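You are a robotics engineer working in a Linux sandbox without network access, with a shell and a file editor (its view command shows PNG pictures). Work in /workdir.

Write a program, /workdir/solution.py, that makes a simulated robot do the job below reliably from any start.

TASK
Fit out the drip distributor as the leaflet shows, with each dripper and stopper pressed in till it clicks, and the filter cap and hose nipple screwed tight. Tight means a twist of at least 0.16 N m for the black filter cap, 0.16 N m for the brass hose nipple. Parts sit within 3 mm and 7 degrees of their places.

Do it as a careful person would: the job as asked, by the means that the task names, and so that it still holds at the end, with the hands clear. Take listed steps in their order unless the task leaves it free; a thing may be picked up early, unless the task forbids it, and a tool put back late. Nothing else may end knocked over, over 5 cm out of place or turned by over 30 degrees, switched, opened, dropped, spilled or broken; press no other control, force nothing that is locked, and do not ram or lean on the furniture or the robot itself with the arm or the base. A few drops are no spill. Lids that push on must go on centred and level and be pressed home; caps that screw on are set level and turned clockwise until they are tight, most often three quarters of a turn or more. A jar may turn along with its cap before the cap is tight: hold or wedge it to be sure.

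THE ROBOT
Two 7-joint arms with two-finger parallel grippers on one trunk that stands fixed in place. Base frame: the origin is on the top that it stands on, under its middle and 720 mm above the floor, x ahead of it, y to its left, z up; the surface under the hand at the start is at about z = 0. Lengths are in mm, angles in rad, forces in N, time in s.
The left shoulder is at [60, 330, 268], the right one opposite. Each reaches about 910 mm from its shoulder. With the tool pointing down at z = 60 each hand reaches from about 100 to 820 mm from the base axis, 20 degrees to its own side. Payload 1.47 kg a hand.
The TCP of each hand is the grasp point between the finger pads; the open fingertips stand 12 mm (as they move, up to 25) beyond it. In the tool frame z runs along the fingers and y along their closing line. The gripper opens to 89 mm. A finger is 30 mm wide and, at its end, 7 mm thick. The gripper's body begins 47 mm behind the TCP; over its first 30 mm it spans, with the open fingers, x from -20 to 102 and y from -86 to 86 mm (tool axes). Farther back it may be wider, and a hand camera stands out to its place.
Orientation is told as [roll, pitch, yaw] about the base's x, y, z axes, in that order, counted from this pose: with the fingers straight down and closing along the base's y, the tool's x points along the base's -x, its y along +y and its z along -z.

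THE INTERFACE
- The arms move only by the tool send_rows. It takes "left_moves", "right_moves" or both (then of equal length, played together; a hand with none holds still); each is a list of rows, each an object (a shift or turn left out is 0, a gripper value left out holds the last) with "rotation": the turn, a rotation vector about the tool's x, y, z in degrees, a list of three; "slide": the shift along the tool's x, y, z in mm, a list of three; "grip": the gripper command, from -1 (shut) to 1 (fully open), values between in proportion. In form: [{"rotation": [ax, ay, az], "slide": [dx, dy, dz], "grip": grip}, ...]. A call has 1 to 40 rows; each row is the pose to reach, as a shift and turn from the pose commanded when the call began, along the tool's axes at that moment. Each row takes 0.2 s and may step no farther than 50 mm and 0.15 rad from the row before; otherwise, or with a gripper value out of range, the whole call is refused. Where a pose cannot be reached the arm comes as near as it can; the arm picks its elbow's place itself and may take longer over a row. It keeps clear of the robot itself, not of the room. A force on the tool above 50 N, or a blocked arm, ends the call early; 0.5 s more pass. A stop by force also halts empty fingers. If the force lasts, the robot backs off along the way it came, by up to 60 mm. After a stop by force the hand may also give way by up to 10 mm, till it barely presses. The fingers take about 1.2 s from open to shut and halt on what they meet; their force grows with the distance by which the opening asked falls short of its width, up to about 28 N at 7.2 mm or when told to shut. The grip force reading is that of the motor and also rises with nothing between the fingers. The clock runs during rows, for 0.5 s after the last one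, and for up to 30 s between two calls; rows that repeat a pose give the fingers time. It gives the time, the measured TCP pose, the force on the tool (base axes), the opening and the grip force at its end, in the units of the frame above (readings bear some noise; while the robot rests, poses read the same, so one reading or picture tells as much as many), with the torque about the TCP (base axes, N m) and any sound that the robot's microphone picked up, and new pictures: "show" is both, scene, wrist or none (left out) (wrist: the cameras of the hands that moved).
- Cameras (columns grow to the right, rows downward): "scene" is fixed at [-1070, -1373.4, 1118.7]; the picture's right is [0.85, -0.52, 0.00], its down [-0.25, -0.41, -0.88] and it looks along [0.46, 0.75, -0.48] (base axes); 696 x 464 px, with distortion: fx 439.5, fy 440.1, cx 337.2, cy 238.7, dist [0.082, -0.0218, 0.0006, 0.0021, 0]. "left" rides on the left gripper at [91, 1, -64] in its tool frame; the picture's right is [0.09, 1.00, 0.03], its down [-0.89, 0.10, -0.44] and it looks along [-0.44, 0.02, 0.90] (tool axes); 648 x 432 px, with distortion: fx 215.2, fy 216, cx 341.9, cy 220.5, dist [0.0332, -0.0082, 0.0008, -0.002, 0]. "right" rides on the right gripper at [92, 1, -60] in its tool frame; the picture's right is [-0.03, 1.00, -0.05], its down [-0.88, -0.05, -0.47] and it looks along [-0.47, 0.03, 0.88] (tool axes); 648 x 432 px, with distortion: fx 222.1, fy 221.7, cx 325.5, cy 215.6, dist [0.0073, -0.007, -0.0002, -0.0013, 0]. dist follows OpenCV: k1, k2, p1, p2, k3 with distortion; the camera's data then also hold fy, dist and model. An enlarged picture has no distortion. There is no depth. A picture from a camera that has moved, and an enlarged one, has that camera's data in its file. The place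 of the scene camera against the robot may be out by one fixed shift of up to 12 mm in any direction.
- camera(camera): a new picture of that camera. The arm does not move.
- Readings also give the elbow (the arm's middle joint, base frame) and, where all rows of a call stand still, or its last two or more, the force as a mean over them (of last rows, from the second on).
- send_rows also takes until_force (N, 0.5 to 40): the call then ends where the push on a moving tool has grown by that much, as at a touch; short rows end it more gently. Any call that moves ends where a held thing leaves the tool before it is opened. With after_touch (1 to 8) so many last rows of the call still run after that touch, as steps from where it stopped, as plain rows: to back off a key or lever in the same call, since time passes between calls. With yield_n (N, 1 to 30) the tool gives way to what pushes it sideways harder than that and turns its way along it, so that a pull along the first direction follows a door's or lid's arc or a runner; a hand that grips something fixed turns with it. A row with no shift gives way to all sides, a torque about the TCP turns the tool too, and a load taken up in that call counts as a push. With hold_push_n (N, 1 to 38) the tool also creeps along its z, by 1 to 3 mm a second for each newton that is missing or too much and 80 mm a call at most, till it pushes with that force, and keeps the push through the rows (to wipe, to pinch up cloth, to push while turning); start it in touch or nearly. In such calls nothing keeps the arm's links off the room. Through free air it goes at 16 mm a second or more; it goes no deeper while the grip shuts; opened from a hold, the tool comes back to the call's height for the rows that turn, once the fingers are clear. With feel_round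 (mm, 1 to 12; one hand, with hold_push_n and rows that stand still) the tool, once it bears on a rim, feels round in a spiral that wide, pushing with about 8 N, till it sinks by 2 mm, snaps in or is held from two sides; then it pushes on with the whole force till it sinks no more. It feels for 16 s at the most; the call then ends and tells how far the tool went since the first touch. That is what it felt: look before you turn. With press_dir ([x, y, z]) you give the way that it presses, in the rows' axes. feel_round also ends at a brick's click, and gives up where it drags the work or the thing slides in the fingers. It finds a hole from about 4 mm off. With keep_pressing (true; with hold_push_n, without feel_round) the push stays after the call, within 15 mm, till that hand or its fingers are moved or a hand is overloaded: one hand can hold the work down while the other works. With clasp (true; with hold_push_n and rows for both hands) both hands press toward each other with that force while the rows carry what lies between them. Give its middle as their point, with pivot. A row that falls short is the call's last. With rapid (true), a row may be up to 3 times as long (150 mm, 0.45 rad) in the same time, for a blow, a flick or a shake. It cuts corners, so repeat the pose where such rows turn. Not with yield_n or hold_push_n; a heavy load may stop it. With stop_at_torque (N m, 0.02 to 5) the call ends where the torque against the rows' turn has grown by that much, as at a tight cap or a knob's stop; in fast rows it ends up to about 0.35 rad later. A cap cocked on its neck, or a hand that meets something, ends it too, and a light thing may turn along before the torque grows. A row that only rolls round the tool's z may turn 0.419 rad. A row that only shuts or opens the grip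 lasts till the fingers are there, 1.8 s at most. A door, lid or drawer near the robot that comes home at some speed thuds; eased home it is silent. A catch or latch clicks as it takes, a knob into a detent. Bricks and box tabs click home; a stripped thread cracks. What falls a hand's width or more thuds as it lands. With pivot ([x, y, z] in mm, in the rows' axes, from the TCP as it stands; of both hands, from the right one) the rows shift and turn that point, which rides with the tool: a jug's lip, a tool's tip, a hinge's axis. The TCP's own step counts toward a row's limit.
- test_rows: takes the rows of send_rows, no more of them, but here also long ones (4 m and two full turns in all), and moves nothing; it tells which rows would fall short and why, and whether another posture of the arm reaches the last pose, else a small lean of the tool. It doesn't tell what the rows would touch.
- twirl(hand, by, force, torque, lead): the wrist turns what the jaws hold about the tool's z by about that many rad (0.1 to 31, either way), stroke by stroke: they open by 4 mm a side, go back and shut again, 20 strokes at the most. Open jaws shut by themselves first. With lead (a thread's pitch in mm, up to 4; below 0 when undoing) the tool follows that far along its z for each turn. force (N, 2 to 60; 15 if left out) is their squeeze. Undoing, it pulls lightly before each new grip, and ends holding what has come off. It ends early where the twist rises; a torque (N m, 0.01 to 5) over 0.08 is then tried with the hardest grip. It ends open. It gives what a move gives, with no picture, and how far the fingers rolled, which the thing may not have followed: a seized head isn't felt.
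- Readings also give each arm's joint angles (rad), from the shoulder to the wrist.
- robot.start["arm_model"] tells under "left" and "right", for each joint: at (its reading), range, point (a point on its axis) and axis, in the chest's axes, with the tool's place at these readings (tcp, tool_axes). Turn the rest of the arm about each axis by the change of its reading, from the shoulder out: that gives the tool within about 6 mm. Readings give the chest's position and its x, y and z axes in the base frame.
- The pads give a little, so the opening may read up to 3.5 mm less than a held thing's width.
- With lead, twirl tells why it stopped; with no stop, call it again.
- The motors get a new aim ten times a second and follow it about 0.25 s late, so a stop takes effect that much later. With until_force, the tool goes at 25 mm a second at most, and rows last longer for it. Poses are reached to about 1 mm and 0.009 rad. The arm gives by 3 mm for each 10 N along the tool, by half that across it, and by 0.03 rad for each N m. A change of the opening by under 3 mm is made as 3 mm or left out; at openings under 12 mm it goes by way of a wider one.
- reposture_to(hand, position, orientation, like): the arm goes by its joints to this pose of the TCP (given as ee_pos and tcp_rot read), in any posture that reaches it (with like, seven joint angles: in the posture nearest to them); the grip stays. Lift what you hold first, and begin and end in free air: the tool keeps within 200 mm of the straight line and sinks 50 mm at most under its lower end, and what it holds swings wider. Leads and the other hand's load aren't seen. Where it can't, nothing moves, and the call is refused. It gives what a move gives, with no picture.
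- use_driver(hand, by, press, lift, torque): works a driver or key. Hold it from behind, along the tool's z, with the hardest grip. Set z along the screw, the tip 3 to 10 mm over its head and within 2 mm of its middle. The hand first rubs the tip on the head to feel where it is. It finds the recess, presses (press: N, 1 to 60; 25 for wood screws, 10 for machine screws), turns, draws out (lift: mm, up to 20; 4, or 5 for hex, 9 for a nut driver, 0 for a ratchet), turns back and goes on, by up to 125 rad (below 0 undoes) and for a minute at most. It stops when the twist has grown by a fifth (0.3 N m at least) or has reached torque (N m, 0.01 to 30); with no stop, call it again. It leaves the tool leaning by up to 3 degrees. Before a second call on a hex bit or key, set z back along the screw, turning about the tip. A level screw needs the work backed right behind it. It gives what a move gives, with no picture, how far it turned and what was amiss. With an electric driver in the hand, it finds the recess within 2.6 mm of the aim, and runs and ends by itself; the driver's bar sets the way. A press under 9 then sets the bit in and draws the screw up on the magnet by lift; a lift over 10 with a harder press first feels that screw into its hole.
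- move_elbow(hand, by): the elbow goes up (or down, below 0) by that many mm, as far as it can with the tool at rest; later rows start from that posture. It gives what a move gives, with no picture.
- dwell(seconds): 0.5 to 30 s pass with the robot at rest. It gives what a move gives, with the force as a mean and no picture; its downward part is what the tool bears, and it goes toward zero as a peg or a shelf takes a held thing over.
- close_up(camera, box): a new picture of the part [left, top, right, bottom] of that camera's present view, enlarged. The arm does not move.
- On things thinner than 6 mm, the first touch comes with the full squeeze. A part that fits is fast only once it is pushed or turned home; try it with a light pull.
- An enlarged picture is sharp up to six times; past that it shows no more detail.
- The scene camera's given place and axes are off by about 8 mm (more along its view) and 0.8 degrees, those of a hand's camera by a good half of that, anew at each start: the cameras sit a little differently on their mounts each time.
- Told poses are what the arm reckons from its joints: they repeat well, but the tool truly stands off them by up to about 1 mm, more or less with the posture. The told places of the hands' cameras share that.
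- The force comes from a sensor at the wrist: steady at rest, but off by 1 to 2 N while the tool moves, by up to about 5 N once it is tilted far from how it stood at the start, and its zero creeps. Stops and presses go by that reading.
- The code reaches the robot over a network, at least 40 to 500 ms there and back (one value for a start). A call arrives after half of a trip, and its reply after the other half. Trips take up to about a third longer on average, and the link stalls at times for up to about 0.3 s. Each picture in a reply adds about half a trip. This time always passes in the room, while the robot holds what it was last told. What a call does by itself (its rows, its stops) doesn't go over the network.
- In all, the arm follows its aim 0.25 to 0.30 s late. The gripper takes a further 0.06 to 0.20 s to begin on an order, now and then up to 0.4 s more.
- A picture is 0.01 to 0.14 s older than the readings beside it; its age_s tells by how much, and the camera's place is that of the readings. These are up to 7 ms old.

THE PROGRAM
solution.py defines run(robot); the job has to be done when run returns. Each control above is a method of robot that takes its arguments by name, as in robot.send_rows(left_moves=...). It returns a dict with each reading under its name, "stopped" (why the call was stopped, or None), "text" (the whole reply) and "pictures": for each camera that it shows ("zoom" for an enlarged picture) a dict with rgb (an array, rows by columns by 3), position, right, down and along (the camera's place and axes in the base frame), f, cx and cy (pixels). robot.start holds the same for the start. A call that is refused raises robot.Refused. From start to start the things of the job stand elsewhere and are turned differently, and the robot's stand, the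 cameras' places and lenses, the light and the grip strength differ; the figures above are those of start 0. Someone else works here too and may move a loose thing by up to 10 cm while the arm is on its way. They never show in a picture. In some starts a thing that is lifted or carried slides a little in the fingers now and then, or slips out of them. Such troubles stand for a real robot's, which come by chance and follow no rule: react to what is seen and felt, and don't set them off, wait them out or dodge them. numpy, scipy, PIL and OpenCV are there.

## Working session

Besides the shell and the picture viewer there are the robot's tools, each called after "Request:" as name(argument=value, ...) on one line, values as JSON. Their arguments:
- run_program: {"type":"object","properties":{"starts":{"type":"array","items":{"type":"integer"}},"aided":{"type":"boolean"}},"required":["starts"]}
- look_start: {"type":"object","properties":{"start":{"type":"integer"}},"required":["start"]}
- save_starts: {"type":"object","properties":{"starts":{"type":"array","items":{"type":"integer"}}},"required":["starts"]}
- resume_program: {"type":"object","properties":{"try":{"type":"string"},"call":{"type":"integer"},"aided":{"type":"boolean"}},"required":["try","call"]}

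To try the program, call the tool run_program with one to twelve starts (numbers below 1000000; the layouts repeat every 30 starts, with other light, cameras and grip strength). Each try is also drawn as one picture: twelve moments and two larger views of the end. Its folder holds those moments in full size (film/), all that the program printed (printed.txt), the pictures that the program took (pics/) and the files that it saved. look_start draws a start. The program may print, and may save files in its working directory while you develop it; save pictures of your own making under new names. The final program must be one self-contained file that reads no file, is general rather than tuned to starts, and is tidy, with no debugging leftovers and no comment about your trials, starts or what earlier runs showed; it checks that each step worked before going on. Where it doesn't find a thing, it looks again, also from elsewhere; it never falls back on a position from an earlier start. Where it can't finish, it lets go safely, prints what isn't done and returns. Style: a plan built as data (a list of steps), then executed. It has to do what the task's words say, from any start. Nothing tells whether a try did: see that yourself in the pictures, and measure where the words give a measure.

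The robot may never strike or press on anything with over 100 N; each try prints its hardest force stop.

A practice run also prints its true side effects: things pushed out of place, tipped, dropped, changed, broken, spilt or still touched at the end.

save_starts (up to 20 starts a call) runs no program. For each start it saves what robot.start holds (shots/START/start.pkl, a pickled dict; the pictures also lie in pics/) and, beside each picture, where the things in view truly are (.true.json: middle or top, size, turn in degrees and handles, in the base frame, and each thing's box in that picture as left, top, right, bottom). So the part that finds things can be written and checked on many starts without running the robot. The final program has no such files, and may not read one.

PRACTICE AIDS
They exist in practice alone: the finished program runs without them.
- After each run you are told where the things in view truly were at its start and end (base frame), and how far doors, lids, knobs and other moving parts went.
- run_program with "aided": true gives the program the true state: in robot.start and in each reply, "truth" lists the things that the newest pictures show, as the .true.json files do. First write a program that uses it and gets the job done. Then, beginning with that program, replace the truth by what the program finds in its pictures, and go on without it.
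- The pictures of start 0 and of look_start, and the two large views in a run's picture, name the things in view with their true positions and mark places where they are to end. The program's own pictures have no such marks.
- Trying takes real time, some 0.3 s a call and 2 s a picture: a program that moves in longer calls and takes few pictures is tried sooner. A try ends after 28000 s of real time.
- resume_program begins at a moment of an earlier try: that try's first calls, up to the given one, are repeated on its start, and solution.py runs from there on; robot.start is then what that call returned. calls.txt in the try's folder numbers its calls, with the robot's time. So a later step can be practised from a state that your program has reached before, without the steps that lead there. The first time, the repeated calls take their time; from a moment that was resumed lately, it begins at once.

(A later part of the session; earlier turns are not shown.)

Request:
run_program(starts=[224,225,214,233,210,211,212,216,217,219])

```text
start 224: the program ran to its end; ended at 1558 s after 1018 calls; force stops 0; side effects: none; picture: runs/052_start224/film.png
truly, at the start (base frame, mm): mesh filter middle [428.0, 64.0, 24.0], turned -53.0 degrees; red dripper middle [438.0, -390.0, 7.0], turned -131.0 degrees; green dripper middle [247.0, -360.0, 7.0], turned -162.0 degrees; white stopper middle [162.0, -478.0, 5.0], turned -120.0 degrees; red dripper middle [246.0, -531.0, 7.0], turned -95.0 degrees; blue dripper middle [66.0, -417.0, 7.0], turned 22.0 degrees; white stopper middle [95.0, -500.0, 5.0], turned -118.0 degrees; red dripper middle [314.0, -362.0, 7.0], turned 10.0 degrees; blue dripper middle [340.0, -554.0, 7.0], turned -162.0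 degrees; black filter cap middle [145.0, 37.0, 16.0], turned 165.0 degrees; brass hose nipple middle [152.0, -187.0, 9.0], turned -150.0 degrees; drip distributor leaflet middle [579.0, -148.0, 124.0], turned -90.0 degrees; black piston nut middle [243.0, -686.0, 5.0], turned -43.0 degrees; brass spreader middle [168.0, -564.0, 8.0], turned -65.0 degrees; split leather middle [208.0, -882.0, 3.0], turned -113.0 degrees; new leather middle [264.0, -803.0, 3.0], turned -98.0 degrees
truly, at the end (base frame, mm): mesh filter middle [264.0, -105.0, 52.0], turned -52.0 degrees; red dripper middle [269.0, -168.0, 56.0], turned -58.0 degrees; green dripper middle [268.0, -214.0, 56.0], turned 4.0 degrees; white stopper middle [266.0, -261.0, 51.0], turned -4.0 degrees; red dripper middle [220.0, -259.0, 56.0], turned -16.0 degrees; blue dripper middle [223.0, -167.0, 56.0], turned 101.0 degrees; white stopper middle [221.0, -213.0, 51.0], turned 163.0 degrees; red dripper middle [264.0, -307.0, 56.0], turned 92.0 degrees; blue dripper middle [218.0, -305.0, 56.0], turned -10.0 degrees; black filter cap middle [264.0, -105.0, 66.0], turned -74.0 degrees; brass hose nipple middle [219.0, -70.0, 56.0], turned -160.0 degrees; berry press pan middle [284.0, 470.0, 89.0], turned -92.0 degrees
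The drip distributor is fitted out.

start 225: the program ran to its end; ended at 1659 s after 1129 calls; force stops 0; side effects: none; picture: runs/052_start225/film.png
truly, at the start (base frame, mm): mesh filter middle [268.0, -98.0, 22.0], turned -115.0 degrees; red dripper middle [225.0, -641.0, 4.0], turned -29.0 degrees; green dripper middle [31.0, -536.0, 5.0], turned -99.0 degrees; white stopper middle [305.0, -675.0, 2.0], turned -47.0 degrees; red dripper middle [123.0, -653.0, 5.0], turned -63.0 degrees; blue dripper middle [123.0, -518.0, 5.0], turned 61.0 degrees; white stopper middle [381.0, -644.0, 3.0], turned -157.0 degrees; red dripper middle [378.0, -699.0, 6.0], turned 142.0 degrees; blue dripper middle [413.0, -507.0, 6.0], turned -163.0 degrees; black filter cap middle [49.0, -237.0, 14.0], turned -143.0 degrees; brass hose nipple middle [434.0, -324.0, 7.0], turned -87.0 degrees; brass spreader middle [208.0, -745.0, 4.0], turned -117.0 degrees; red valve disc middle [301.0, -730.0, -1.0], turned -90.0 degrees; steel hoop middle [427.0, 42.0, 2.0], turned -55.0 degrees; black piston nut middle [315.0, -828.0, 1.0], turned -38.0 degrees; pressing plate middle [225.0, 66.0, 41.0], turned -104.0 degrees
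truly, at the end (base frame, mm): mesh filter middle [272.0, -249.0, 51.0], turned -81.0 degrees; red dripper middle [286.0, -456.0, 54.0], turned -42.0 degrees; green dripper middle [283.0, -361.0, 54.0], turned 26.0 degrees; white stopper middle [284.0, -408.0, 50.0], turned -44.0 degrees; red dripper middle [237.0, -410.0, 54.0], turned -94.0 degrees; blue dripper middle [238.0, -457.0, 54.0], turned 15.0 degrees; white stopper middle [236.0, -362.0, 50.0], turned 0.0 degrees; red dripper middle [282.0, -314.0, 54.0], turned -15.0 degrees; blue dripper middle [234.0, -315.0, 54.0], turned -47.0 degrees; black filter cap middle [272.0, -249.0, 65.0], turned 91.0 degrees; brass hose nipple middle [223.0, -217.0, 55.0], turned 169.0 degrees
The drip distributor is fitted out.

start 214: the program ran to its end; ended at 1857 s after 976 calls; force stops 0; side effects: none; picture: runs/052_start214/film.png
truly, at the start (base frame, mm): mesh filter middle [453.0, 586.0, 18.0], turned 29.0 degrees; red dripper middle [169.0, 31.0, 2.0], turned -144.0 degrees; green dripper middle [391.0, 113.0, 2.0], turned -96.0 degrees; white stopper middle [395.0, 178.0, 0.0], turned -114.0 degrees; blue dripper middle [265.0, 14.0, 2.0], turned -134.0 degrees; white stopper middle [314.0, 51.0, 0.0], turned 24.0 degrees; blue dripper middle [10.0, 190.0, 2.0], turned -104.0 degrees; black filter cap middle [403.0, 450.0, 10.0], turned 56.0 degrees; brass hose nipple middle [359.0, 373.0, 4.0], turned -10.0 degrees; pump piston leaflet middle [495.0, -132.0, 119.0], turned -92.0 degrees; red valve disc middle [324.0, -18.0, -3.0], turned -79.0 degrees; drip distributor leaflet middle [599.0, 310.0, 119.0], turned -86.0 degrees; black piston nut middle [337.0, -167.0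, -1.0], turned -68.0 degrees; steel hoop middle [418.0, 691.0, -1.0], turned -131.0 degrees; pressing plate middle [240.0, 700.0, 39.0], turned -85.0 degrees; brass spreader middle [155.0, -37.0, 2.0], turned -48.0 degrees
truly, at the end (base frame, mm): red dripper middle [271.0, 367.0, 49.0], turned -45.0 degrees; green dripper middle [269.0, 323.0, 49.0], turned 16.0 degrees; white stopper middle [268.0, 278.0, 45.0], turned -31.0 degrees; red dripper middle [223.0, 279.0, 49.0], turned 75.0 degrees; blue dripper middle [226.0, 369.0, 49.0], turned -54.0 degrees; white stopper middle [224.0, 324.0, 45.0], turned -11.0 degrees; red dripper middle [266.0, 233.0, 49.0], turned -62.0 degrees; blue dripper middle [221.0, 234.0, 49.0], turned 13.0 degrees; black filter cap middle [265.0, 429.0, 59.0], turned 158.0 degrees; brass hose nipple middle [221.0, 463.0, 49.0], turned 93.0 degrees; wire guard middle [460.0, -473.0, 43.0], turned 178.0 degrees; short wall middle [461.0, -445.0, 43.0], turned 178.0 degrees
The drip distributor is fitted out.

start 233: the program ran to its end; ended at 1571 s after 1027 calls; force stops 0; side effects: none; picture: runs/052_start233/film.png
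truly, at the start (base frame, mm): mesh filter middle [245.0, -108.0, 23.0], turned 122.0 degrees; red dripper middle [150.0, -679.0, 7.0], turned 104.0 degrees; green dripper middle [19.0, -550.0, 7.0], turned -108.0 degrees; white stopper middle [342.0, -623.0, 5.0], turned -43.0 degrees; red dripper middle [395.0, -565.0, 7.0], turned -32.0 degrees; blue dripper middle [332.0, -699.0, 7.0], turned 52.0 degrees; white stopper middle [92.0, -584.0, 5.0], turned 123.0 degrees; red dripper middle [253.0, -708.0, 7.0], turned -72.0 degrees; blue dripper middle [118.0, -530.0, 7.0], turned -169.0 degrees; black filter cap middle [345.0, -384.0, 16.0], turned 173.0 degrees; brass hose nipple middle [281.0, -208.0, 10.0], turned -138.0 degrees; brass spreader middle [197.0, -727.0, 7.0], turned -134.0 degrees; steel hoop middle [349.0, -1.0, 6.0], turned -39.0 degrees; drip distributor leaflet middle [568.0, -219.0, 131.0], turned -85.0 degrees; pressing plate middle [199.0, -3.0, 47.0], turned -119.0 degrees; red yoke middle [265.0, 135.0, 5.0], turned -1.0 degrees
truly, at the end (base frame, mm): mesh filter middle [233.0, -283.0, 50.0], turned 179.0 degrees; red dripper middle [194.0, -431.0, 54.0], turned -41.0 degrees; green dripper middle [239.0, -388.0, 54.0], turned -35.0 degrees; white stopper middle [195.0, -387.0, 49.0], turned -11.0 degrees; red dripper middle [239.0, -343.0, 54.0], turned -33.0 degrees; blue dripper middle [193.0, -475.0, 54.0], turned -86.0 degrees; white stopper middle [238.0, -432.0, 49.0], turned -16.0 degrees; red dripper middle [237.0, -476.0, 54.0], turned 31.0 degrees; blue dripper middle [195.0, -343.0, 54.0], turned -24.0 degrees; black filter cap middle [233.0, -283.0, 64.0], turned 123.0 degrees; brass hose nipple middle [189.0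, -250.0, 54.0], turned 8.0 degrees
The drip distributor is fitted out.

start 210: the program ran to its end; ended at 1440 s after 965 calls; force stops 0; side effects: none; picture: runs/052_start210/film.png
truly, at the start (base frame, mm): mesh filter middle [146.0, -143.0, 28.0], turned -177.0 degrees; red dripper middle [232.0, -726.0, 10.0], turned 132.0 degrees; green dripper middle [390.0, -518.0, 10.0], turned -103.0 degrees; white stopper middle [118.0, -653.0, 8.0], turned -164.0 degrees; red dripper middle [62.0, -598.0, 10.0], turned 45.0 degrees; blue dripper middle [406.0, -671.0, 10.0], turned -113.0 degrees; white stopper middle [463.0, -687.0, 8.0], turned -175.0 degrees; red dripper middle [192.0, -650.0, 12.0], turned -96.0 degrees; blue dripper middle [259.0, -545.0, 12.0], turned 175.0 degrees; black filter cap middle [164.0, -419.0, 20.0], turned 86.0 degrees; brass hose nipple middle [183.0, -299.0, 12.0], turned -159.0 degrees; steel hoop middle [417.0, 14.0, 8.0], turned -38.0 degrees; pressing plate middle [245.0, -13.0, 48.0], turned -111.0 degrees; drip distributor leaflet middle [524.0, -376.0, 127.0], turned -82.0 degrees; red yoke middle [303.0, 139.0, 8.0], turned 4.0 degrees; brass spreader middle [327.0, -708.0, 10.0], turned -65.0 degrees
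truly, at the end (base frame, mm): mesh filter middle [304.0, -276.0, 57.0], turned -127.0 degrees; red dripper middle [283.0, -439.0, 60.0], turned -64.0 degrees; green dripper middle [325.0, -386.0, 60.0], turned -116.0 degrees; white stopper middle [330.0, -433.0, 56.0], turned -100.0 degrees; red dripper middle [336.0, -480.0, 60.0], turned -90.0 degrees; blue dripper middle [289.0, -486.0, 60.0], turned -72.0 degrees; white stopper middle [278.0, -392.0, 56.0], turned -11.0 degrees; red dripper middle [319.0, -339.0, 60.0], turned -78.0 degrees; blue dripper middle [272.0, -345.0, 60.0], turned 176.0 degrees; black filter cap middle [304.0, -276.0, 71.0], turned -176.0 degrees; brass hose nipple middle [253.0, -247.0, 60.0], turned 89.0 degrees
The drip distributor is fitted out.

start 211: the program ran to its end; ended at 1775 s after 1007 calls; force stops 0; side effects: none; picture: runs/052_start211/film.png
truly, at the start (base frame, mm): mesh filter middle [382.0, 399.0, 20.0], turned -13.0 degrees; red dripper middle [337.0, 148.0, 3.0], turned -39.0 degrees; green dripper middle [431.0, 221.0, 3.0], turned 143.0 degrees; white stopper middle [491.0, 269.0, 1.0], turned 131.0 degrees; red dripper middle [130.0, 172.0, 5.0], turned -56.0 degrees; blue dripper middle [143.0, 264.0, 5.0], turned 103.0 degrees; white stopper middle [193.0, 272.0, 1.0], turned 174.0 degrees; red dripper middle [402.0, 107.0, 3.0], turned -89.0 degrees; blue dripper middle [435.0, 275.0, 3.0], turned -96.0 degrees; black filter cap middle [240.0, 804.0, 12.0], turned 22.0 degrees; brass hose nipple middle [418.0, 562.0, 5.0], turned 112.0 degrees; pump piston leaflet middle [527.0, -41.0, 129.0], turned -97.0 degrees; red valve disc middle [361.0, 32.0, -2.0], turned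 -150.0 degrees; drip distributor leaflet middle [685.0, 425.0, 129.0], turned -99.0 degrees; black piston nut middle [328.0, -109.0, 0.0], turned -138.0 degrees; brass spreader middle [168.0, 98.0, 2.0], turned -157.0 degrees
truly, at the end (base frame, mm): red dripper middle [329.0, 336.0, 53.0], turned -41.0 degrees; green dripper middle [340.0, 429.0, 53.0], turned -19.0 degrees; white stopper middle [294.0, 434.0, 48.0], turned -103.0 degrees; red dripper middle [346.0, 476.0, 53.0], turned -34.0 degrees; blue dripper middle [283.0, 341.0, 53.0], turned 94.0 degrees; white stopper middle [335.0, 382.0, 48.0], turned -56.0 degrees; red dripper middle [288.0, 388.0, 53.0], turned -56.0 degrees; blue dripper middle [299.0, 481.0, 53.0], turned -30.0 degrees; black filter cap middle [345.0, 540.0, 64.0], turned 118.0 degrees; brass hose nipple middle [302.0, 579.0, 53.0], turned -174.0 degrees; wire guard middle [464.0, -378.0, 44.0], turned 173.0 degrees
The drip distributor is fitted out.

start 212: the program ran to its end; ended at 1568 s after 1057 calls; force stops 0; side effects: none; picture: runs/052_start212/film.png
truly, at the start (base frame, mm): mesh filter middle [449.0, 392.0, 24.0], turned -163.0 degrees; red dripper middle [504.0, 170.0, 7.0], turned 26.0 degrees; green dripper middle [57.0, 198.0, 7.0], turned -27.0 degrees; white stopper middle [327.0, 205.0, 5.0], turned -58.0 degrees; red dripper middle [61.0, 125.0, 7.0], turned 171.0 degrees; blue dripper middle [377.0, 165.0, 7.0], turned -162.0 degrees; white stopper middle [429.0, 203.0, 5.0], turned 127.0 degrees; red dripper middle [381.0, 212.0, 7.0], turned 41.0 degrees; blue dripper middle [190.0, 214.0, 7.0], turned 103.0 degrees; brass hose nipple middle [400.0, 455.0, 9.0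], turned -15.0 degrees; pump piston leaflet middle [519.0, -93.0, 130.0], turned -92.0 degrees; drip distributor leaflet middle [624.0, 508.0, 130.0], turned -86.0 degrees; steel hoop middle [400.0, 735.0, 5.0], turned -65.0 degrees; red valve disc middle [355.0, 30.0, 2.0], turned -57.0 degrees; black piston nut middle [374.0, -125.0, 5.0], turned -133.0 degrees; pressing plate middle [264.0, 807.0, 50.0], turned -136.0 degrees
truly, at the end (base frame, mm): red dripper middle [292.0, 405.0, 55.0], turned -72.0 degrees; green dripper middle [291.0, 359.0, 55.0], turned -48.0 degrees; white stopper middle [289.0, 314.0, 51.0], turned 2.0 degrees; red dripper middle [244.0, 315.0, 55.0], turned -32.0 degrees; blue dripper middle [243.0, 270.0, 55.0], turned -71.0 degrees; white stopper middle [245.0, 361.0, 51.0], turned -111.0 degrees; red dripper middle [288.0, 268.0, 55.0], turned -56.0 degrees; blue dripper middle [246.0, 406.0, 55.0], turned -95.0 degrees; black filter cap middle [286.0, 467.0, 66.0], turned -12.0 degrees; brass hose nipple middle [241.0, 501.0, 55.0], turned 56.0 degrees; wire guard middle [486.0, -435.0, 48.0], turned 178.0 degrees; short wall middle [487.0, -407.0, 48.0], turned 178.0 degrees
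The drip distributor is fitted out.

start 216: the program ran to its end; ended at 1656 s after 1070 calls; force stops 0; side effects: none; picture: runs/052_start216/film.png
truly, at the start (base frame, mm): mesh filter middle [244.0, -32.0, 24.0], turned 173.0 degrees; red dripper middle [196.0, -437.0, 9.0], turned 168.0 degrees; green dripper middle [159.0, -589.0, 8.0], turned -136.0 degrees; white stopper middle [134.0, -540.0, 6.0], turned -104.0 degrees; red dripper middle [376.0, -614.0, 7.0], turned 87.0 degrees; blue dripper middle [112.0, -450.0, 7.0], turned -78.0 degrees; white stopper middle [368.0, -554.0, 6.0], turned -67.0 degrees; red dripper middle [168.0, -423.0, 7.0], turned -102.0 degrees; blue dripper middle [367.0, -486.0, 7.0], turned 126.0 degrees; black filter cap middle [401.0, -117.0, 16.0], turned -1.0 degrees; brass hose nipple middle [98.0, -164.0, 10.0], turned 29.0 degrees; drip distributor leaflet middle [588.0, -88.0, 125.0], turned -79.0 degrees; steel hoop middle [344.0, 118.0, 7.0], turned -101.0 degrees; pressing plate middle [188.0, 142.0, 49.0], turned -86.0 degrees; red valve disc middle [289.0, -697.0, 3.0], turned -39.0 degrees; brass spreader middle [274.0, -616.0, 8.0], turned -72.0 degrees
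truly, at the end (base frame, mm): mesh filter middle [247.0, -173.0, 51.0], turned 140.0 degrees; red dripper middle [258.0, -231.0, 54.0], turned 34.0 degrees; green dripper middle [261.0, -275.0, 54.0], turned 23.0 degrees; white stopper middle [264.0, -319.0, 50.0], turned 55.0 degrees; red dripper middle [220.0, -322.0, 54.0], turned -40.0 degrees; blue dripper middle [214.0, -234.0, 54.0], turned -26.0 degrees; white stopper middle [217.0, -278.0, 50.0], turned 8.0 degrees; red dripper middle [267.0, -363.0, 54.0], turned 72.0 degrees; blue dripper middle [223.0, -365.0, 54.0], turned -72.0 degrees; black filter cap middle [247.0, -172.0, 64.0], turned -128.0 degrees; brass hose nipple middle [201.0, -143.0, 54.0], turned 97.0 degrees; berry press leaflet middle [549.0, 427.0, 125.0], turned -86.0 degrees; berry press pan middle [210.0, 406.0, 88.0], turned -86.0 degrees
The drip distributor is fitted out.

start 217: the program ran to its end; ended at 1897 s after 1246 calls; force stops 0; side effects: none; picture: runs/052_start217/film.png
truly, at the start (base frame, mm): mesh filter middle [249.0, 170.0, 25.0], turned -21.0 degrees; red dripper middle [380.0, -94.0, 8.0], turned 45.0 degrees; green dripper middle [303.0, -254.0, 9.0], turned 126.0 degrees; white stopper middle [234.0, -75.0, 7.0], turned -15.0 degrees; red dripper middle [130.0, -77.0, 9.0], turned 97.0 degrees; blue dripper middle [314.0, -175.0, 9.0], turned -20.0 degrees; white stopper middle [215.0, -207.0, 7.0], turned 150.0 degrees; red dripper middle [10.0, -183.0, 9.0], turned 76.0 degrees; blue dripper middle [334.0, -92.0, 9.0], turned -80.0 degrees; black filter cap middle [28.0, 197.0, 17.0], turned 35.0 degrees; brass hose nipple middle [302.0, 273.0, 11.0], turned -60.0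 degrees; drip distributor leaflet middle [548.0, 181.0, 129.0], turned -90.0 degrees; pump piston leaflet middle [458.0, -355.0, 129.0], turned -86.0 degrees; red valve disc middle [266.0, -331.0, 4.0], turned -58.0 degrees; brass spreader middle [155.0, -228.0, 9.0], turned -119.0 degrees; black piston nut middle [228.0, -391.0, 6.0], turned -100.0 degrees
truly, at the end (base frame, mm): red dripper middle [146.0, 27.0, 56.0], turned -26.0 degrees; green dripper middle [187.0, 74.0, 56.0], turned 19.0 degrees; white stopper middle [143.0, 71.0, 52.0], turned 138.0 degrees; red dripper middle [193.0, -15.0, 56.0], turned -4.0 degrees; blue dripper middle [149.0, -18.0, 56.0], turned -53.0 degrees; white stopper middle [190.0, 30.0, 52.0], turned 18.0 degrees; black filter cap middle [172.0, 180.0, 66.0], turned -15.0 degrees; brass hose nipple middle [125.0, 209.0, 56.0], turned -31.0 degrees
The drip distributor is fitted out.

start 219: the program ran to its end; ended at 1294 s after 708 calls; force stops 0; side effects: none; picture: runs/052_start219/film.png
truly, at the start (base frame, mm): mesh filter middle [177.0, 66.0, 21.0], turned -47.0 degrees; red dripper middle [-21.0, -481.0, 5.0], turned 89.0 degrees; green dripper middle [338.0, -587.0, 5.0], turned -132.0 degrees; white stopper middle [242.0, -608.0, 3.0], turned -14.0 degrees; red dripper middle [215.0, -518.0, 17.0], turned -138.0 degrees; blue dripper middle [87.0, -484.0, 5.0], turned -120.0 degrees; white stopper middle [345.0, -521.0, 3.0], turned -135.0 degrees; red dripper middle [74.0, -431.0, 5.0], turned -91.0 degrees; blue dripper middle [56.0, -564.0, 5.0], turned 103.0 degrees; black filter cap middle [328.0, -113.0, 13.0], turned 18.0 degrees; brass hose nipple middle [308.0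, -205.0, 7.0], turned 149.0 degrees; steel hoop middle [391.0, 95.0, 3.0], turned -143.0 degrees; brass spreader middle [113.0, -643.0, 5.0], turned -106.0 degrees; drip distributor leaflet middle [592.0, -254.0, 126.0], turned -78.0 degrees; pressing plate middle [264.0, 150.0, 41.0], turned -65.0 degrees; black piston nut middle [240.0, -737.0, 3.0], turned -126.0 degrees
truly, at the end (base frame, mm): mesh filter middle [244.0, -182.0, 47.0], turned -154.0 degrees; red dripper middle [204.0, -327.0, 50.0], turned -10.0 degrees; green dripper middle [338.0, -587.0, 5.0], turned -132.0 degrees; white stopper middle [242.0, -608.0, 3.0], turned -14.0 degrees; red dripper middle [215.0, -518.0, 17.0], turned -138.0 degrees; blue dripper middle [87.0, -484.0, 5.0], turned -120.0 degrees; white stopper middle [345.0, -521.0, 3.0], turned -135.0 degrees; red dripper middle [250.0, -241.0, 50.0], turned 56.0 degrees; blue dripper middle [56.0, -564.0, 5.0], turned 103.0 degrees; black filter cap middle [244.0, -181.0, 60.0], turned -162.0 degrees; brass hose nipple middle [201.0, -149.0, 50.0], turned -100.0 degrees; berry press pan middle [259.0, 398.0, 90.0], turned -92.0 degrees
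Stopped: the red dripper could not be brought to its seat. Not done: red dripper at the back port 4, blue dripper at the front port 1, blue dripper at the front port 4, green dripper at the back port 2, white stopper at the front port 2, white stopper at the back port 3.
```

View /workdir/runs/052_start219/film.png

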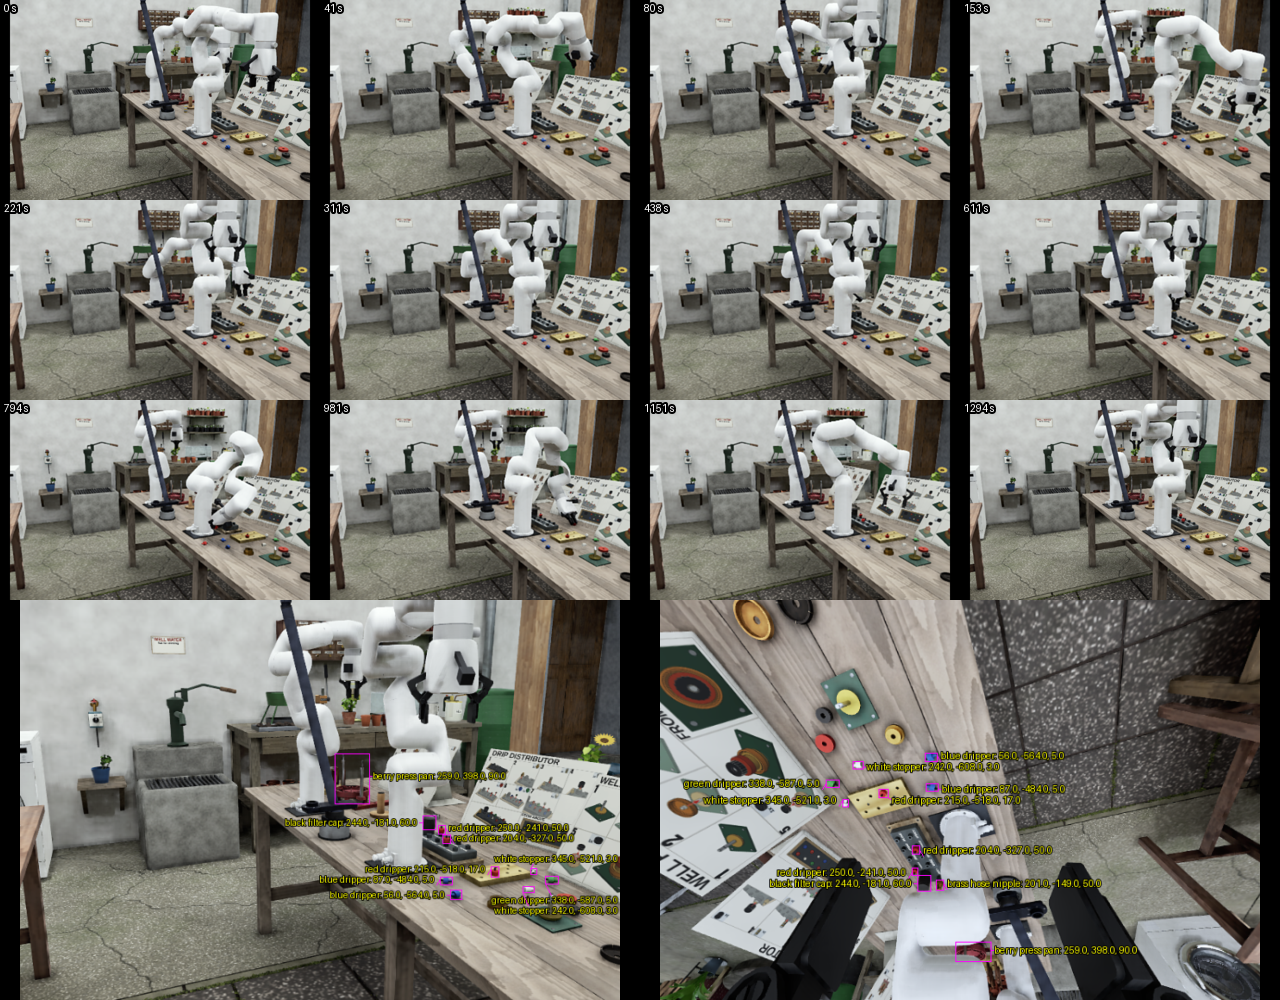

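```bash
cd /workdir && cp solution.py dev/solution_052_9of10.py && cp -r src dev/src_052 && ls runs/052_start219/ && ls runs/052_start219/pics | grep png | tail -120 | tr '\n' ' ' && cat dev/pp.py && tail -5 runs/052_start219/calls.txt
```

```text
calls.txt
film
film.png
pics
printed.txt
solution.py
302_zoom.png 309_zoom.png 310_zoom.png 338_right.png 339_zoom.png 342_right.png 343_zoom.png 354_zoom.png 359_zoom.png 366_zoom.png 367_zoom.png 445_right.png 446_zoom.png 449_right.png 450_zoom.png 459_zoom.png 480_right.png 481_zoom.png 484_right.png 485_zoom.png 497_zoom.png 502_zoom.png 510_zoom.png 511_zoom.png 526_zoom.png 532_right.png 533_zoom.png 536_right.png 537_zoom.png 543_zoom.png 549_zoom.png 561_right.png 562_zoom.png 565_right.png 566_zoom.png 572_zoom.png 578_zoom.png 583_zoom.png 584_zoom.png 599_zoom.png 603_right.png 604_zoom.png 608_right.png 609_zoom.png 612_right.png 613_zoom.png 616_right.png 617_zoom.png 620_right.png 621_zoom.png 624_right.png 625_zoom.png 628_right.png 629_zoom.png 632_right.png 633_zoom.png 636_right.png 637_zoom.png 641_right.png 642_zoom.png 645_right.png 646_zoom.png 649_right.png 650_zoom.png 653_right.png 654_zoom.png 657_right.png 658_zoom.png 661_right.png 662_zoom.png 665_right.png 666_zoom.png 669_right.png 670_zoom.png 673_right.png 674_zoom.png 678_right.png 679_zoom.png 682_right.png 683_zoom.png 686_right.png 687_zoom.png 690_right.png 691_zoom.png 694_right.png 695_zoom.png 698_right.png 699_zoom.png 702_right.png 703_zoom.png 706_right.png 707_zoom.png 710_right.png 711_zoom.png 714_right.png 715_zoom.png 719_right.png 720_zoom.png 723_right.png 724_zoom.png 727_right.png 728_zoom.png 731_right.png 732_zoom.png 735_right.png 736_zoom.png 739_right.png 740_zoom.png 743_right.png 744_zoom.png 747_right.png 748_zoom.png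 751_right.png 752_zoom.png 755_right.png 756_zoom.png 760_right.png 761_zoom.png 764_right.png 765_zoom.png import cv2,numpy as np,sys,glob
run,cols=sys.argv[1],int(sys.argv[2]); w=1500//cols; ims=[]
for n in sys.argv[3:]:
    im=cv2.resize(cv2.imread(glob.glob(f'/workdir/runs/{run}/pics/{int(n):03d}_*.png')[0]),(w,w*2//3)); cv2.putText(im,n,(4,16),0,.6,(0,255,255),2); ims.append(im)
ims+=[ims[0]*0]*(-len(ims)%cols)
cv2.imwrite('/workdir/view/a.jpg',np.vstack([np.hstack(ims[i:i+cols]) for i in range(0,len(ims),cols)]))
700 1287.8 s reposture_to
701 1289.2 s dwell
702 1289.6 s camera
703 1290.2 s close_up
704 1294.3 s reposture_to
```

```bash
cd /workdir && python dev/pp.py 052_start219 3 603 604 609 613 617 761 && cat dev/mk.sh dev/dg.sh && cat dev/log.py dev/cache.py | head -150
```

```text
cd /workdir; cat src/*.py dev/raw.py dev/cache.py dev/log.py $@ > solution.py; python -m py_compile solution.py
for f in runs/*/cache.pkl; do [ -e $f ] && n=${f#*_start} && mv $f cache/${n%/*}.pkl; done; true
python dev/ins.py "$1" | sed 's/\( tw\)\{3,\}/ tw+/g; s/ R\b//g; s/ <d>//g; s/FR\[[^]]*\]/FR/g; s/ p1[07]//g; s/ p24//g; s/\( ?\)\{6,\}/ ?+/g; s/<the [a-z]* [a-z]* is no longer[^>]*>/GONE/g' | grep -v -E '^ *[0-9]+ [a-z]+ [a-z]+ (\? )?(\|[lr] r-?[0-9]+ (skew-?[0-9]+ )?laid )?\|[lr] d-?[0-9]+ t[0-9.]+ (FR )?(snap|(tw\+ )?H[-0-9.]+)$' | cut -c1-${2:-400}
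import traceback,functools
LOGF=open('log.txt','w',buffering=1); PICS=[]; CLK=[0]
def log(*a): print(f'{CLK[0]:.0f}',*[np.round(x,2) if isinstance(x,(float,np.floating)) else x for x in a],file=LOGF)
def wrap(owner,name,after):
    f=owner[name] if isinstance(owner,dict) else getattr(owner,name)
    def g(*a,**k):
        r=f(*a,**k); after(r,*a,**k); return r
    owner.__setitem__(name,g) if isinstance(owner,dict) else setattr(owner,name,g)
def _ti(s,m): Exception.__init__(s,m); log('TROUBLE',m[:150])
Trouble.__init__=_ti
def _c(r,a,c,**k):
    CLK[0]=r.get('clock',CLK[0])
    if r.get('heard'): log('  HEARD',r['heard'],c)
    if k.get('stop_at_torque'): log('  twirl',a.tool[:3,3],round(heading_of(a.tool[:3,0])),len(k[a.side+'_moves']),a.opening,a.read('contact_force'),round(a.read('torque')[2],2),(r['stopped'] or '')[:70])
    if c=='twirl': log('  twirl',a.tool[:3,3],round(heading_of(a.tool[:3,0])),[l[:200] for l in r['text'].split('\n') if not l.startswith(('left_','right_','chest','clock'))])
    if r.get('stopped') and not any(w in r['stopped'] for w in('as was asked','sank','amount asked')): log('  STOP',c,r['stopped'][:130],a.read('contact_force'))
wrap(Arm,'call',_c)
NP=[0]
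def pic(v,tag,*bodies):
    im=(255*(v.rgb[:,:,::-1]/255.)**.7).astype('uint8').copy()
    for b,c in zip(bodies,((0,255,0),(0,0,255))):
        if b is not None:
            for p in b.outline(v).pixels[::2]: cv2.circle(im,tuple(np.round(p).astype(int).tolist()),1,c,-1)
    NP[0]+=1; cv2.imwrite(f'd{NP[0]:03d}_{CLK[0]:.0f}_{tag}.jpg',im)
def desc(b): return 'None' if b is None else f'{b.middle} h{heading_of(b.axis):.0f} e{elevation_of(b.axis):.0f} m{b.match:.2f}'
def keep(tag,*a): pickle.dump(raw([(x.frame,x.scale) if isinstance(x,Body) else x for x in a]),open(f'k{NP[0]:03d}_{tag}.pkl','wb'))
def _id(r,k,Z,near,sc,tb): pic(Z[0],'id',r); log('identify',k.name,near,desc(r),f'#{NP[0]}'); (r is None or r.match<.75) and keep('id',k.name,Z,near,sc,tb)
wrap(globals(),'identify',_id)
def _si(r,k,v,g,fr,reach,G=(),level=False,screened=False):
    axes=np.eye(3) if level else v.tool[:3,:3]; tag='hover' if level else 'hand' if len(G)>1 else 'check'; pic(v,tag,r,g); keep(tag,k.name,v,g,axes)
    log(' ',tag,None if r is None else f'{(r.middle-g.middle)@axes} {np.degrees(np.cross(g.axis,r.axis))@axes} m{r.match:.2f} s{stands_out(k,r,v):.2f}',f'#{NP[0]}')
wrap(globals(),'sighted',_si)
def _ch(s,h,k,p,*a):
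    if s.arm: x=p.axis@s.tool[:3,:3]; log(' choose',s.arm.side,s.cost,'direct' if s.direct else 'rough',f'phi{np.degrees(np.arctan2(x[0],-x[2])):.0f} skew{np.degrees(np.arcsin(x[1])):.0f} play{s.opening-s.width:.0f}')
wrap(Handler,'choose',_ch)
wrap(Handler,'take',lambda r,h,k,s:log('  took',s.arm.opening-s.width))
wrap(Handler,'lay_down',lambda r,h,o:log('  laid'))
LAST=[None]; wrap(Arm,'close_up',lambda r,*a:LAST.__setitem__(0,r))
def _se(r,h,s,g): b=replace(h.bench.distributor,pieces=(s.rim(s.bore),)); pic(LAST[0],'seat',b.moved_to(b.middle+r.middle-g.middle),b); log('  seat',r.middle-g.middle,f'#{NP[0]}')
wrap(Handler,'seat_as_seen',_se)
wrap(Arm,'feel',lambda r,a,t,f,*x:r and log('  touch',f,a.tool[:3,3]-t[:3,3]))
wrap(Arm,'push_down',lambda r,a,f,n,*s,**k:log('  push',f,k,a.tool[:3,3],a.read('contact_force'),k and a.readings.get(f'the {a.side} tool went since the first touch')))
_sv=Bench.survey
def survey(B):
    if not cached(B,B.arms[0].robot):
        _sv(B); R=B.room
        pickle.dump(dict(f=B.arms[0].robot.start['pictures']['left']['f'],z=R.table,solids=R.solids,carved=R.carved.astype(np.uint16),d=(B.distributor.frame,B.distributor.scale),views=raw(B.views),rest=[a.rest for a in B.arms],mc=[a.mount.correction for a in B.arms],start={k:v for k,v in B.arms[0].robot.start.items() if k!='truth'}),open('cache.pkl','wb'))
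    log('surveyed',B.distributor.frame[:3,3],B.distributor.scale,B.room.table)
Bench.survey=survey
_co=Fitter.carry_out
def co(F,s): log('STEP',s); return _co(F,s)
Fitter.carry_out=co
wrap(Fitter,'touch',lambda r,*a:log('  height',r[1]))
wrap(Handler,'let_go',lambda r,h,o:None)
_run=run
def run(robot):
    _run(robot); import resource; log('END',resource.getrusage(0).ru_maxrss//1024,'MB',time.process_time())
wrap(Fitter,'over',lambda r,*a:log('  over',r[0].side,round(heading_of(r[1][:3,0])),round(elevation_of(r[1][:3,0]))))
wrap(Arm,'reaches',lambda r,a,t:r or log('  barred',a.side,t[:3,3]))
wrap(Arm,'wriggle_down',lambda r,a,*x:log('  wriggled',a.tool[:3,3],a.read('contact_force')))

wrap(globals(),'best_shove',lambda s,a,p:s.arm and log(' choose',s.arm.side,s.cost,'shove',f'phi{elevation_of(s.tool[:3,0]):.0f} skew0',s.body.middle-p.middle,round(heading_of(s.tool[:3,0])),s.tool[:3,3]))
import glob,os,re
np.set_printoptions(precision=1,suppress=True,linewidth=170)
def cached(B,robot):
    for f in sorted(glob.glob('/workdir/cache/*.pkl')):
        D=pickle.load(open(f,'rb'))
        if 'start' in D and all(D['start']['pictures'][s][k]==robot.start['pictures'][s][k] for s in('left','right') for k in('f','cx')): break
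    else: return False
    B.room.table,B.room.solids=D['z'],D['solids']; B.room.shunned=B.away_from_the_arms&(abs(B.room.grid[...,1]-D['d'][0][1,3])>KIT_STRETCH); B.room.set_heights(D['carved'].astype(np.float32)); B.distributor=Body(BORES,*D['d']); B.views=unraw(D['views'])
    for a,r,m in zip(B.arms,D['rest'],D['mc']): a.rest=r; a.mount.correction=m; a.move(shifted(a.tool,UP*max(0,400-a.tool[2,3])),40)
    for a in sorted(B.arms,key=lambda a:-a.outward*a.tool[1,3]): a.travel(a.rest)
    B.D=D; return True
```

View /workdir/view/a.jpg

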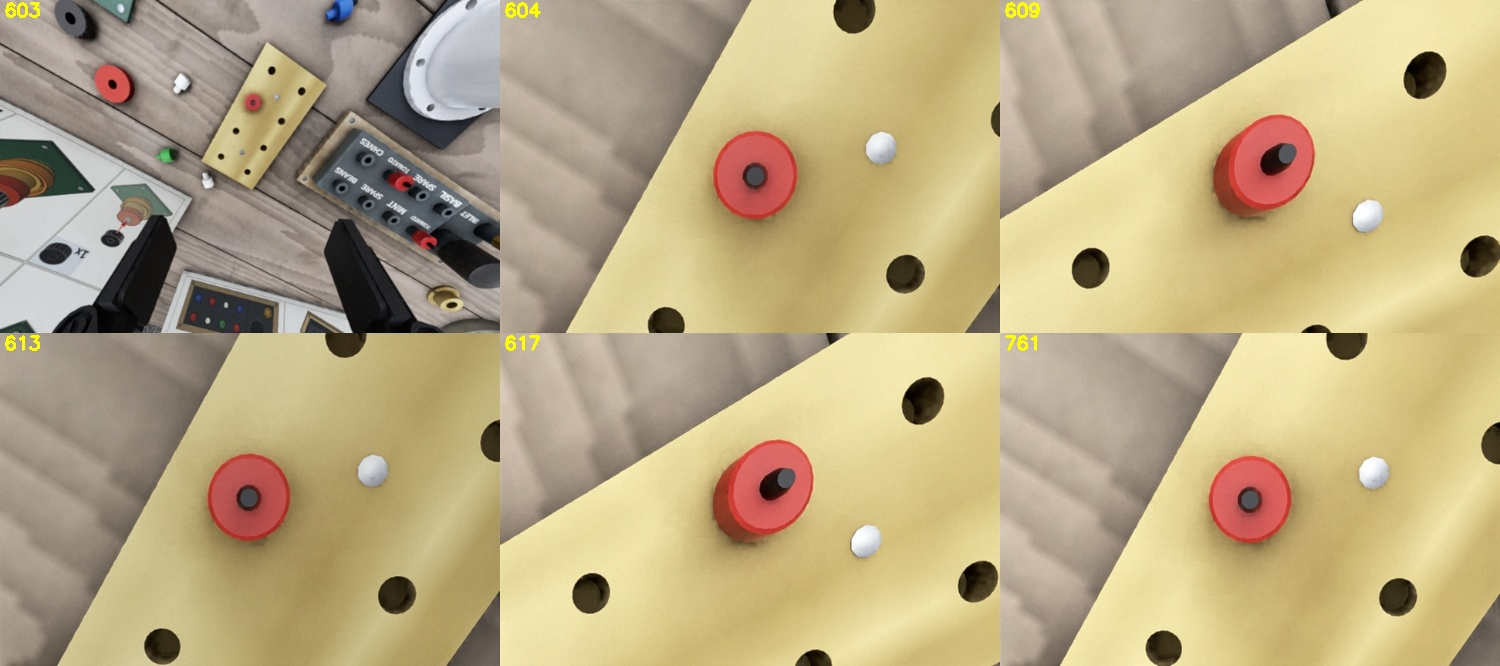

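```bash
cd /workdir && cat src/35_room.py src/60_survey.py
```

```text
def footprint(points, step):
    """The cells of a map with this step that the convex hull of some points covers."""
    mask = np.zeros(((MAP_HIGH - MAP_LOW) / step).astype(int), np.uint8)
    fill_hull(mask, ((points[:, :2] - MAP_LOW) / step)[:, ::-1])
    return mask > 0


def map_at(image, points):
    """The values of a map, of any step, under some points."""
    size = np.array(image.shape[:2])
    cells = np.clip((points[..., :2] - MAP_LOW) * size / (MAP_HIGH - MAP_LOW) + 0.5, 0, size - 1)
    return image[cells[..., 0].astype(int), cells[..., 1].astype(int)]


def distance_to(mask, step):
    return np.minimum(cv2.distanceTransform((~mask).astype(np.uint8), cv2.DIST_L2, 5), 999) * step


class Room:
    """Heights over the table: exact for the known solids, generous for all loose things."""
    LEVELS = np.array([*range(0, 120, 6), *range(120, 320, 14)], np.float32)

    def __init__(self):
        self.table, self.solids = 0.0, []
        self.fitted = np.zeros((0, 4))  # balls round the parts that are in place
        self.missed = []                # tool poses at which a grasp has failed
        self.grid = level_grid(MAP_LOW, MAP_HIGH, MAP_STEP)
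        self.stands, self.shunned = np.zeros((2, *self.grid.shape[:2]), bool)
        self.carved = self.loose = self.solid = self.margined = self.distances = None

    def set_heights(self, carved):
        """Take over a carved map, less what the known solids account for."""
        solid = np.zeros((MAP_HIGH - MAP_LOW).astype(int), np.float32)
        for points in self.solids:
            cells = footprint(points, 1)
            solid[cells] = np.maximum(solid[cells], points[:, 2].max() - self.table)
        apart = distance_to(solid[::2, ::2] > 0, MAP_STEP)
        self.carved, self.solid = carved, morphed(solid, cv2.MORPH_DILATE, 3)
        self.loose = with_leaflets(np.minimum(carved, (20 + 2 * apart) * (apart > 5)))
        self.loose[self.shunned] = TALLEST
        everything = np.maximum(self.loose, self.solid[::2, ::2])
        self.margined = morphed(everything, cv2.MORPH_DILATE, 7)
        coarse = morphed(everything, cv2.MORPH_DILATE, 3)[::2, ::2]
        self.distances = np.dstack([distance_to(coarse > level, 2 * MAP_STEP)
                                    for level in [-1, *self.LEVELS[:-1]]])

    def near(self, point, radius):
        return norm(self.grid[..., :2] - point[:2]) < radius

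    def add_solid(self, body):
        self.solids += [body.point(piece) for piece in body.pieces]
        self.set_heights(self.carved)

    def mark(self, body, present):
        """Note that a loose part now lies at a place, or no longer does."""
        height = body.vertices[:, 2].max() - self.table + 3 if present else 0
        cells = self.around(body, 3 if present else 13)
        self.set_heights(np.where(cells, np.float32(height), self.carved))

    def headroom(self, heights, tools, points):
        """For each tool pose, how far the lowest of some points in tool axes is over a map."""
        found = [np.zeros(0)]
        for first in range(0, len(tools), 100):
            some = tools[first:first + 100]
            placed = points @ some[:, :3, :3].transpose(0, 2, 1) + some[:, None, :3, 3]
            found.append((placed[..., 2] - map_at(heights, placed)).min(axis=1))
        return np.concatenate(found) - self.table

    def around(self, body, margin):
        return distance_to(footprint(body.vertices, MAP_STEP), MAP_STEP) < margin

    def screened(self, view, point):
        """The pixels at which a known solid is nearer to the camera than a point."""
        eye = view.pose[:3, 3]
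        pixels = np.dstack(np.meshgrid(*(np.arange(3, size, 6) for size in view.size)))
        rays, hidden = view.bearings(pixels) @ view.pose[:3, :3].T, False
        for distance in norm(point - eye) - np.arange(4, 70, 1.5):
            points = eye + distance * rays
            hidden |= map_at(self.solid, points) > np.maximum(1, points[..., 2] - self.table)
        return cv2.resize(np.float32(hidden), tuple(view.size)) > 0.1

    def ball_gap(self, balls):
        above = np.maximum(0, balls[..., 2:3] - self.table - self.LEVELS)
        gaps = np.hypot(map_at(self.distances, balls), above).min(axis=-1) - balls[..., 3]
        return gaps.min(axis=-1)


# ---------------------------------------------------------------- looking round

FIRST_LOOKS = ((330, 330, 0), (400, 70, -10), (170, 70, -120), (330, 500, 20))  # x, y, heading
SURVEY_HEIGHT = 480.0
SWEEP_STOPS = ((380, 400), (120, 400), (120, 60), (420, 130), (420, -150), (400, -430), (120, -330))
SWEEPS = ((400, 0), (380, 0), (300, -130), (340, 130), (400, -260), (400, 260))  # height, shift
KIT_STRETCH = 680.0  # farther from the distributor the table is not charted well enough to go low
STAND = (lathe((14, 65)), slab((-95, -50), (-42, 42), 55), slab((-86, 81), (-65.5, 65.5), 0))


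class Bench:
    """Both arms, and what they have seen of the table."""

    def __init__(self, robot):
        self.room, readings = Room(), dict(robot.start)
        left, right = (Arm(robot, side, readings, self.room) for side in ("left", "right"))
        self.arms, left.other, right.other = [left, right], right, left
        self.views, self.distributor = [], None
        self.room.set_heights(TALLEST * self.away_from_the_arms)
        for arm in self.arms:
            self.room.solids += [arm.base + piece for piece in STAND]
            self.room.stands |= footprint(arm.base + np.vstack(STAND), MAP_STEP)

    @property
    def away_from_the_arms(self):
        return ~np.any([self.room.near(arm.base, 210) for arm in self.arms], axis=0)

    @property
    def clicked(self):
        return any(arm.clicked for arm in self.arms)

    def listen(self):
        """Forget the sounds heard so far."""
        for arm in self.arms:
            arm.heard = ""

    def use(self, arm):
        """Give one arm the room by parking the other."""
        arm.other.travel(arm.other.rest)
        return arm

    def first_looks(self):
        """Pictures from high over anything that may stand on the table."""
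        for arm in self.arms:
            arm.move(shifted(arm.tool, UP * max(0.0, 400 - arm.tool[2, 3])), 40)
            arm.grip(FULL_OPENING)
        order = sorted(self.arms, key=lambda arm: -arm.outward * arm.tool[1, 3])
        for arm, looks in zip(order * 2, [FIRST_LOOKS[:1]] * 2 + [FIRST_LOOKS[1:]] * 2):
            for x, y, heading in looks:
                eye = np.array([x, y * arm.outward, SURVEY_HEIGHT])
                with suppress(NoWay):
                    arm.travel_to_any([arm.looking(eye + UP * rise, heading * arm.outward + aside)
                                       for rise in (0, 30) for aside in (0, -20, 20, -40, 40)])
                    self.views.append(arm.settled().look())

    def chart(self):
        """Calibrate the cameras and map the table from the pictures taken so far."""
        for arm in self.arms:
            calibrate([view for view in self.views if view.mount is arm.mount])
        self.room.table = table_height(self.views)
        self.room.set_heights(carve_heights(self.views, self.room.table))
        self.distributor = spot_distributor(self.views, self.room.table)

    def choose_rests(self):
        """An idle arm waits high up, turned well aside if the work is on its side."""
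        for arm in self.arms:
            wanted = 110 if arm.outward * self.distributor.frame[1, 3] > -100 else 35
            headings = arm.outward * np.array([10, 35, 70, 110])
            postures, index = arm.chain.solve(np.array([
                pose(attitude(h), arm.base + 330 * direction(h) + UP * 440) for h in headings]))
            cost = (np.abs(np.abs(headings[index]) - wanted) / 20 + arm.chain.strain(postures)
                    + np.abs(postures[:, 4]) + np.maximum(0, 25 - arm.clearance(postures)))
            arm.rest = postures[cost.argmin()]

    def look_at(self, point, eye, earlier=(), favourite=None):
        """Bring the handier camera near `eye`, with an open view of a point; gives its arm."""
        offers = []
        for arm in sorted(self.arms, key=lambda arm: (arm is not favourite, norm(arm.base - eye))):
            if not offers or offers[0][0] > 3:
                cost, posture = arm.viewpoint(point, eye, earlier)
                offers.append((cost + 2 * len(offers), posture, arm))
        _, posture, arm = min(offers, key=lambda offer: offer[0])
        if posture is None:
            raise Trouble("neither camera gets a view of the place")
        self.use(arm).travel(posture)
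        if arm.opening < FULL_OPENING - 3:
            arm.grip(FULL_OPENING)
        return arm.settled()

    def sweep(self, height, shift):
        """Pictures of the table all round the distributor."""
        views = []
        for x, y in SWEEP_STOPS:
            point = np.array([x, self.distributor.frame[1, 3] + y + shift, self.room.table])
            with suppress(Trouble):
                views.append(self.look_at(point, point + UP * height).look())
        return views

    def measure_distributor(self):
        """Find the distributor and the rack beside it exactly, from three places."""
        rough, arm, zooms, rack_zooms = self.distributor, None, [], []
        for along in (40, -170, 170):
            arm = self.look_at(rough.point([0, along / 2, 40]), rough.point([50, along, 310]),
                               [view.pose[:3, 3] for view in zooms], arm)
            self.views.append(arm.look())
            zooms.append(arm.close_up(rough.point([0, 48, 50]), 320))
            rack_zooms.append(arm.close_up(rough.point([15, -190, 17]), 280))
        found = fit_holes(rough, zooms, 30, range(-8, 9, 2), range(-12, 13, 3))
        if found.match < 0.4:
            raise Trouble("the distributor's ports were not found")
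        rack = Body(RACK_HOLES, pose(found.frame[:3, :3], found.point([15, -190, 0])), found.scale)
        rack = fit_holes(rack, rack_zooms[1::-1], 60, range(-16, 17, 2), (0,))
        self.distributor = found
        self.room.table = (self.room.table + found.frame[2, 3]) / 2
        self.room.carved = carve_heights(self.views, self.room.table)
        far = np.abs(self.room.grid[..., 1] - found.frame[1, 3]) > KIT_STRETCH
        self.room.shunned = self.away_from_the_arms & far
        self.room.add_solid(replace(found, pieces=HOUSING))
        if rack.match > 0.3:
            self.room.add_solid(replace(rack, pieces=RACK))

    def survey(self):
        """Map the table and measure the distributor; look again from elsewhere if need be."""
        self.first_looks()
        self.chart()
        for sweep in SWEEPS[::2]:
            self.choose_rests()
            self.views += self.sweep(*sweep)
            self.chart()
            with suppress(Trouble):
                return self.measure_distributor()
        raise Failure("the distributor was not found")

    def inspect(self, point, span, side=0.0, apart=85.0):
        """Enlarged and plain pictures of a place, from two sides."""
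        arm, zooms, views = None, [], []
        for aside in (0, apart):
            eye = point + UP * 235 + aside * direction(side)
            arm = self.look_at(point, eye, [view.pose[:3, 3] for view in views], arm)
            views.append(arm.look())
            zooms.append(arm.close_up(point, span))
        return zooms, views
```

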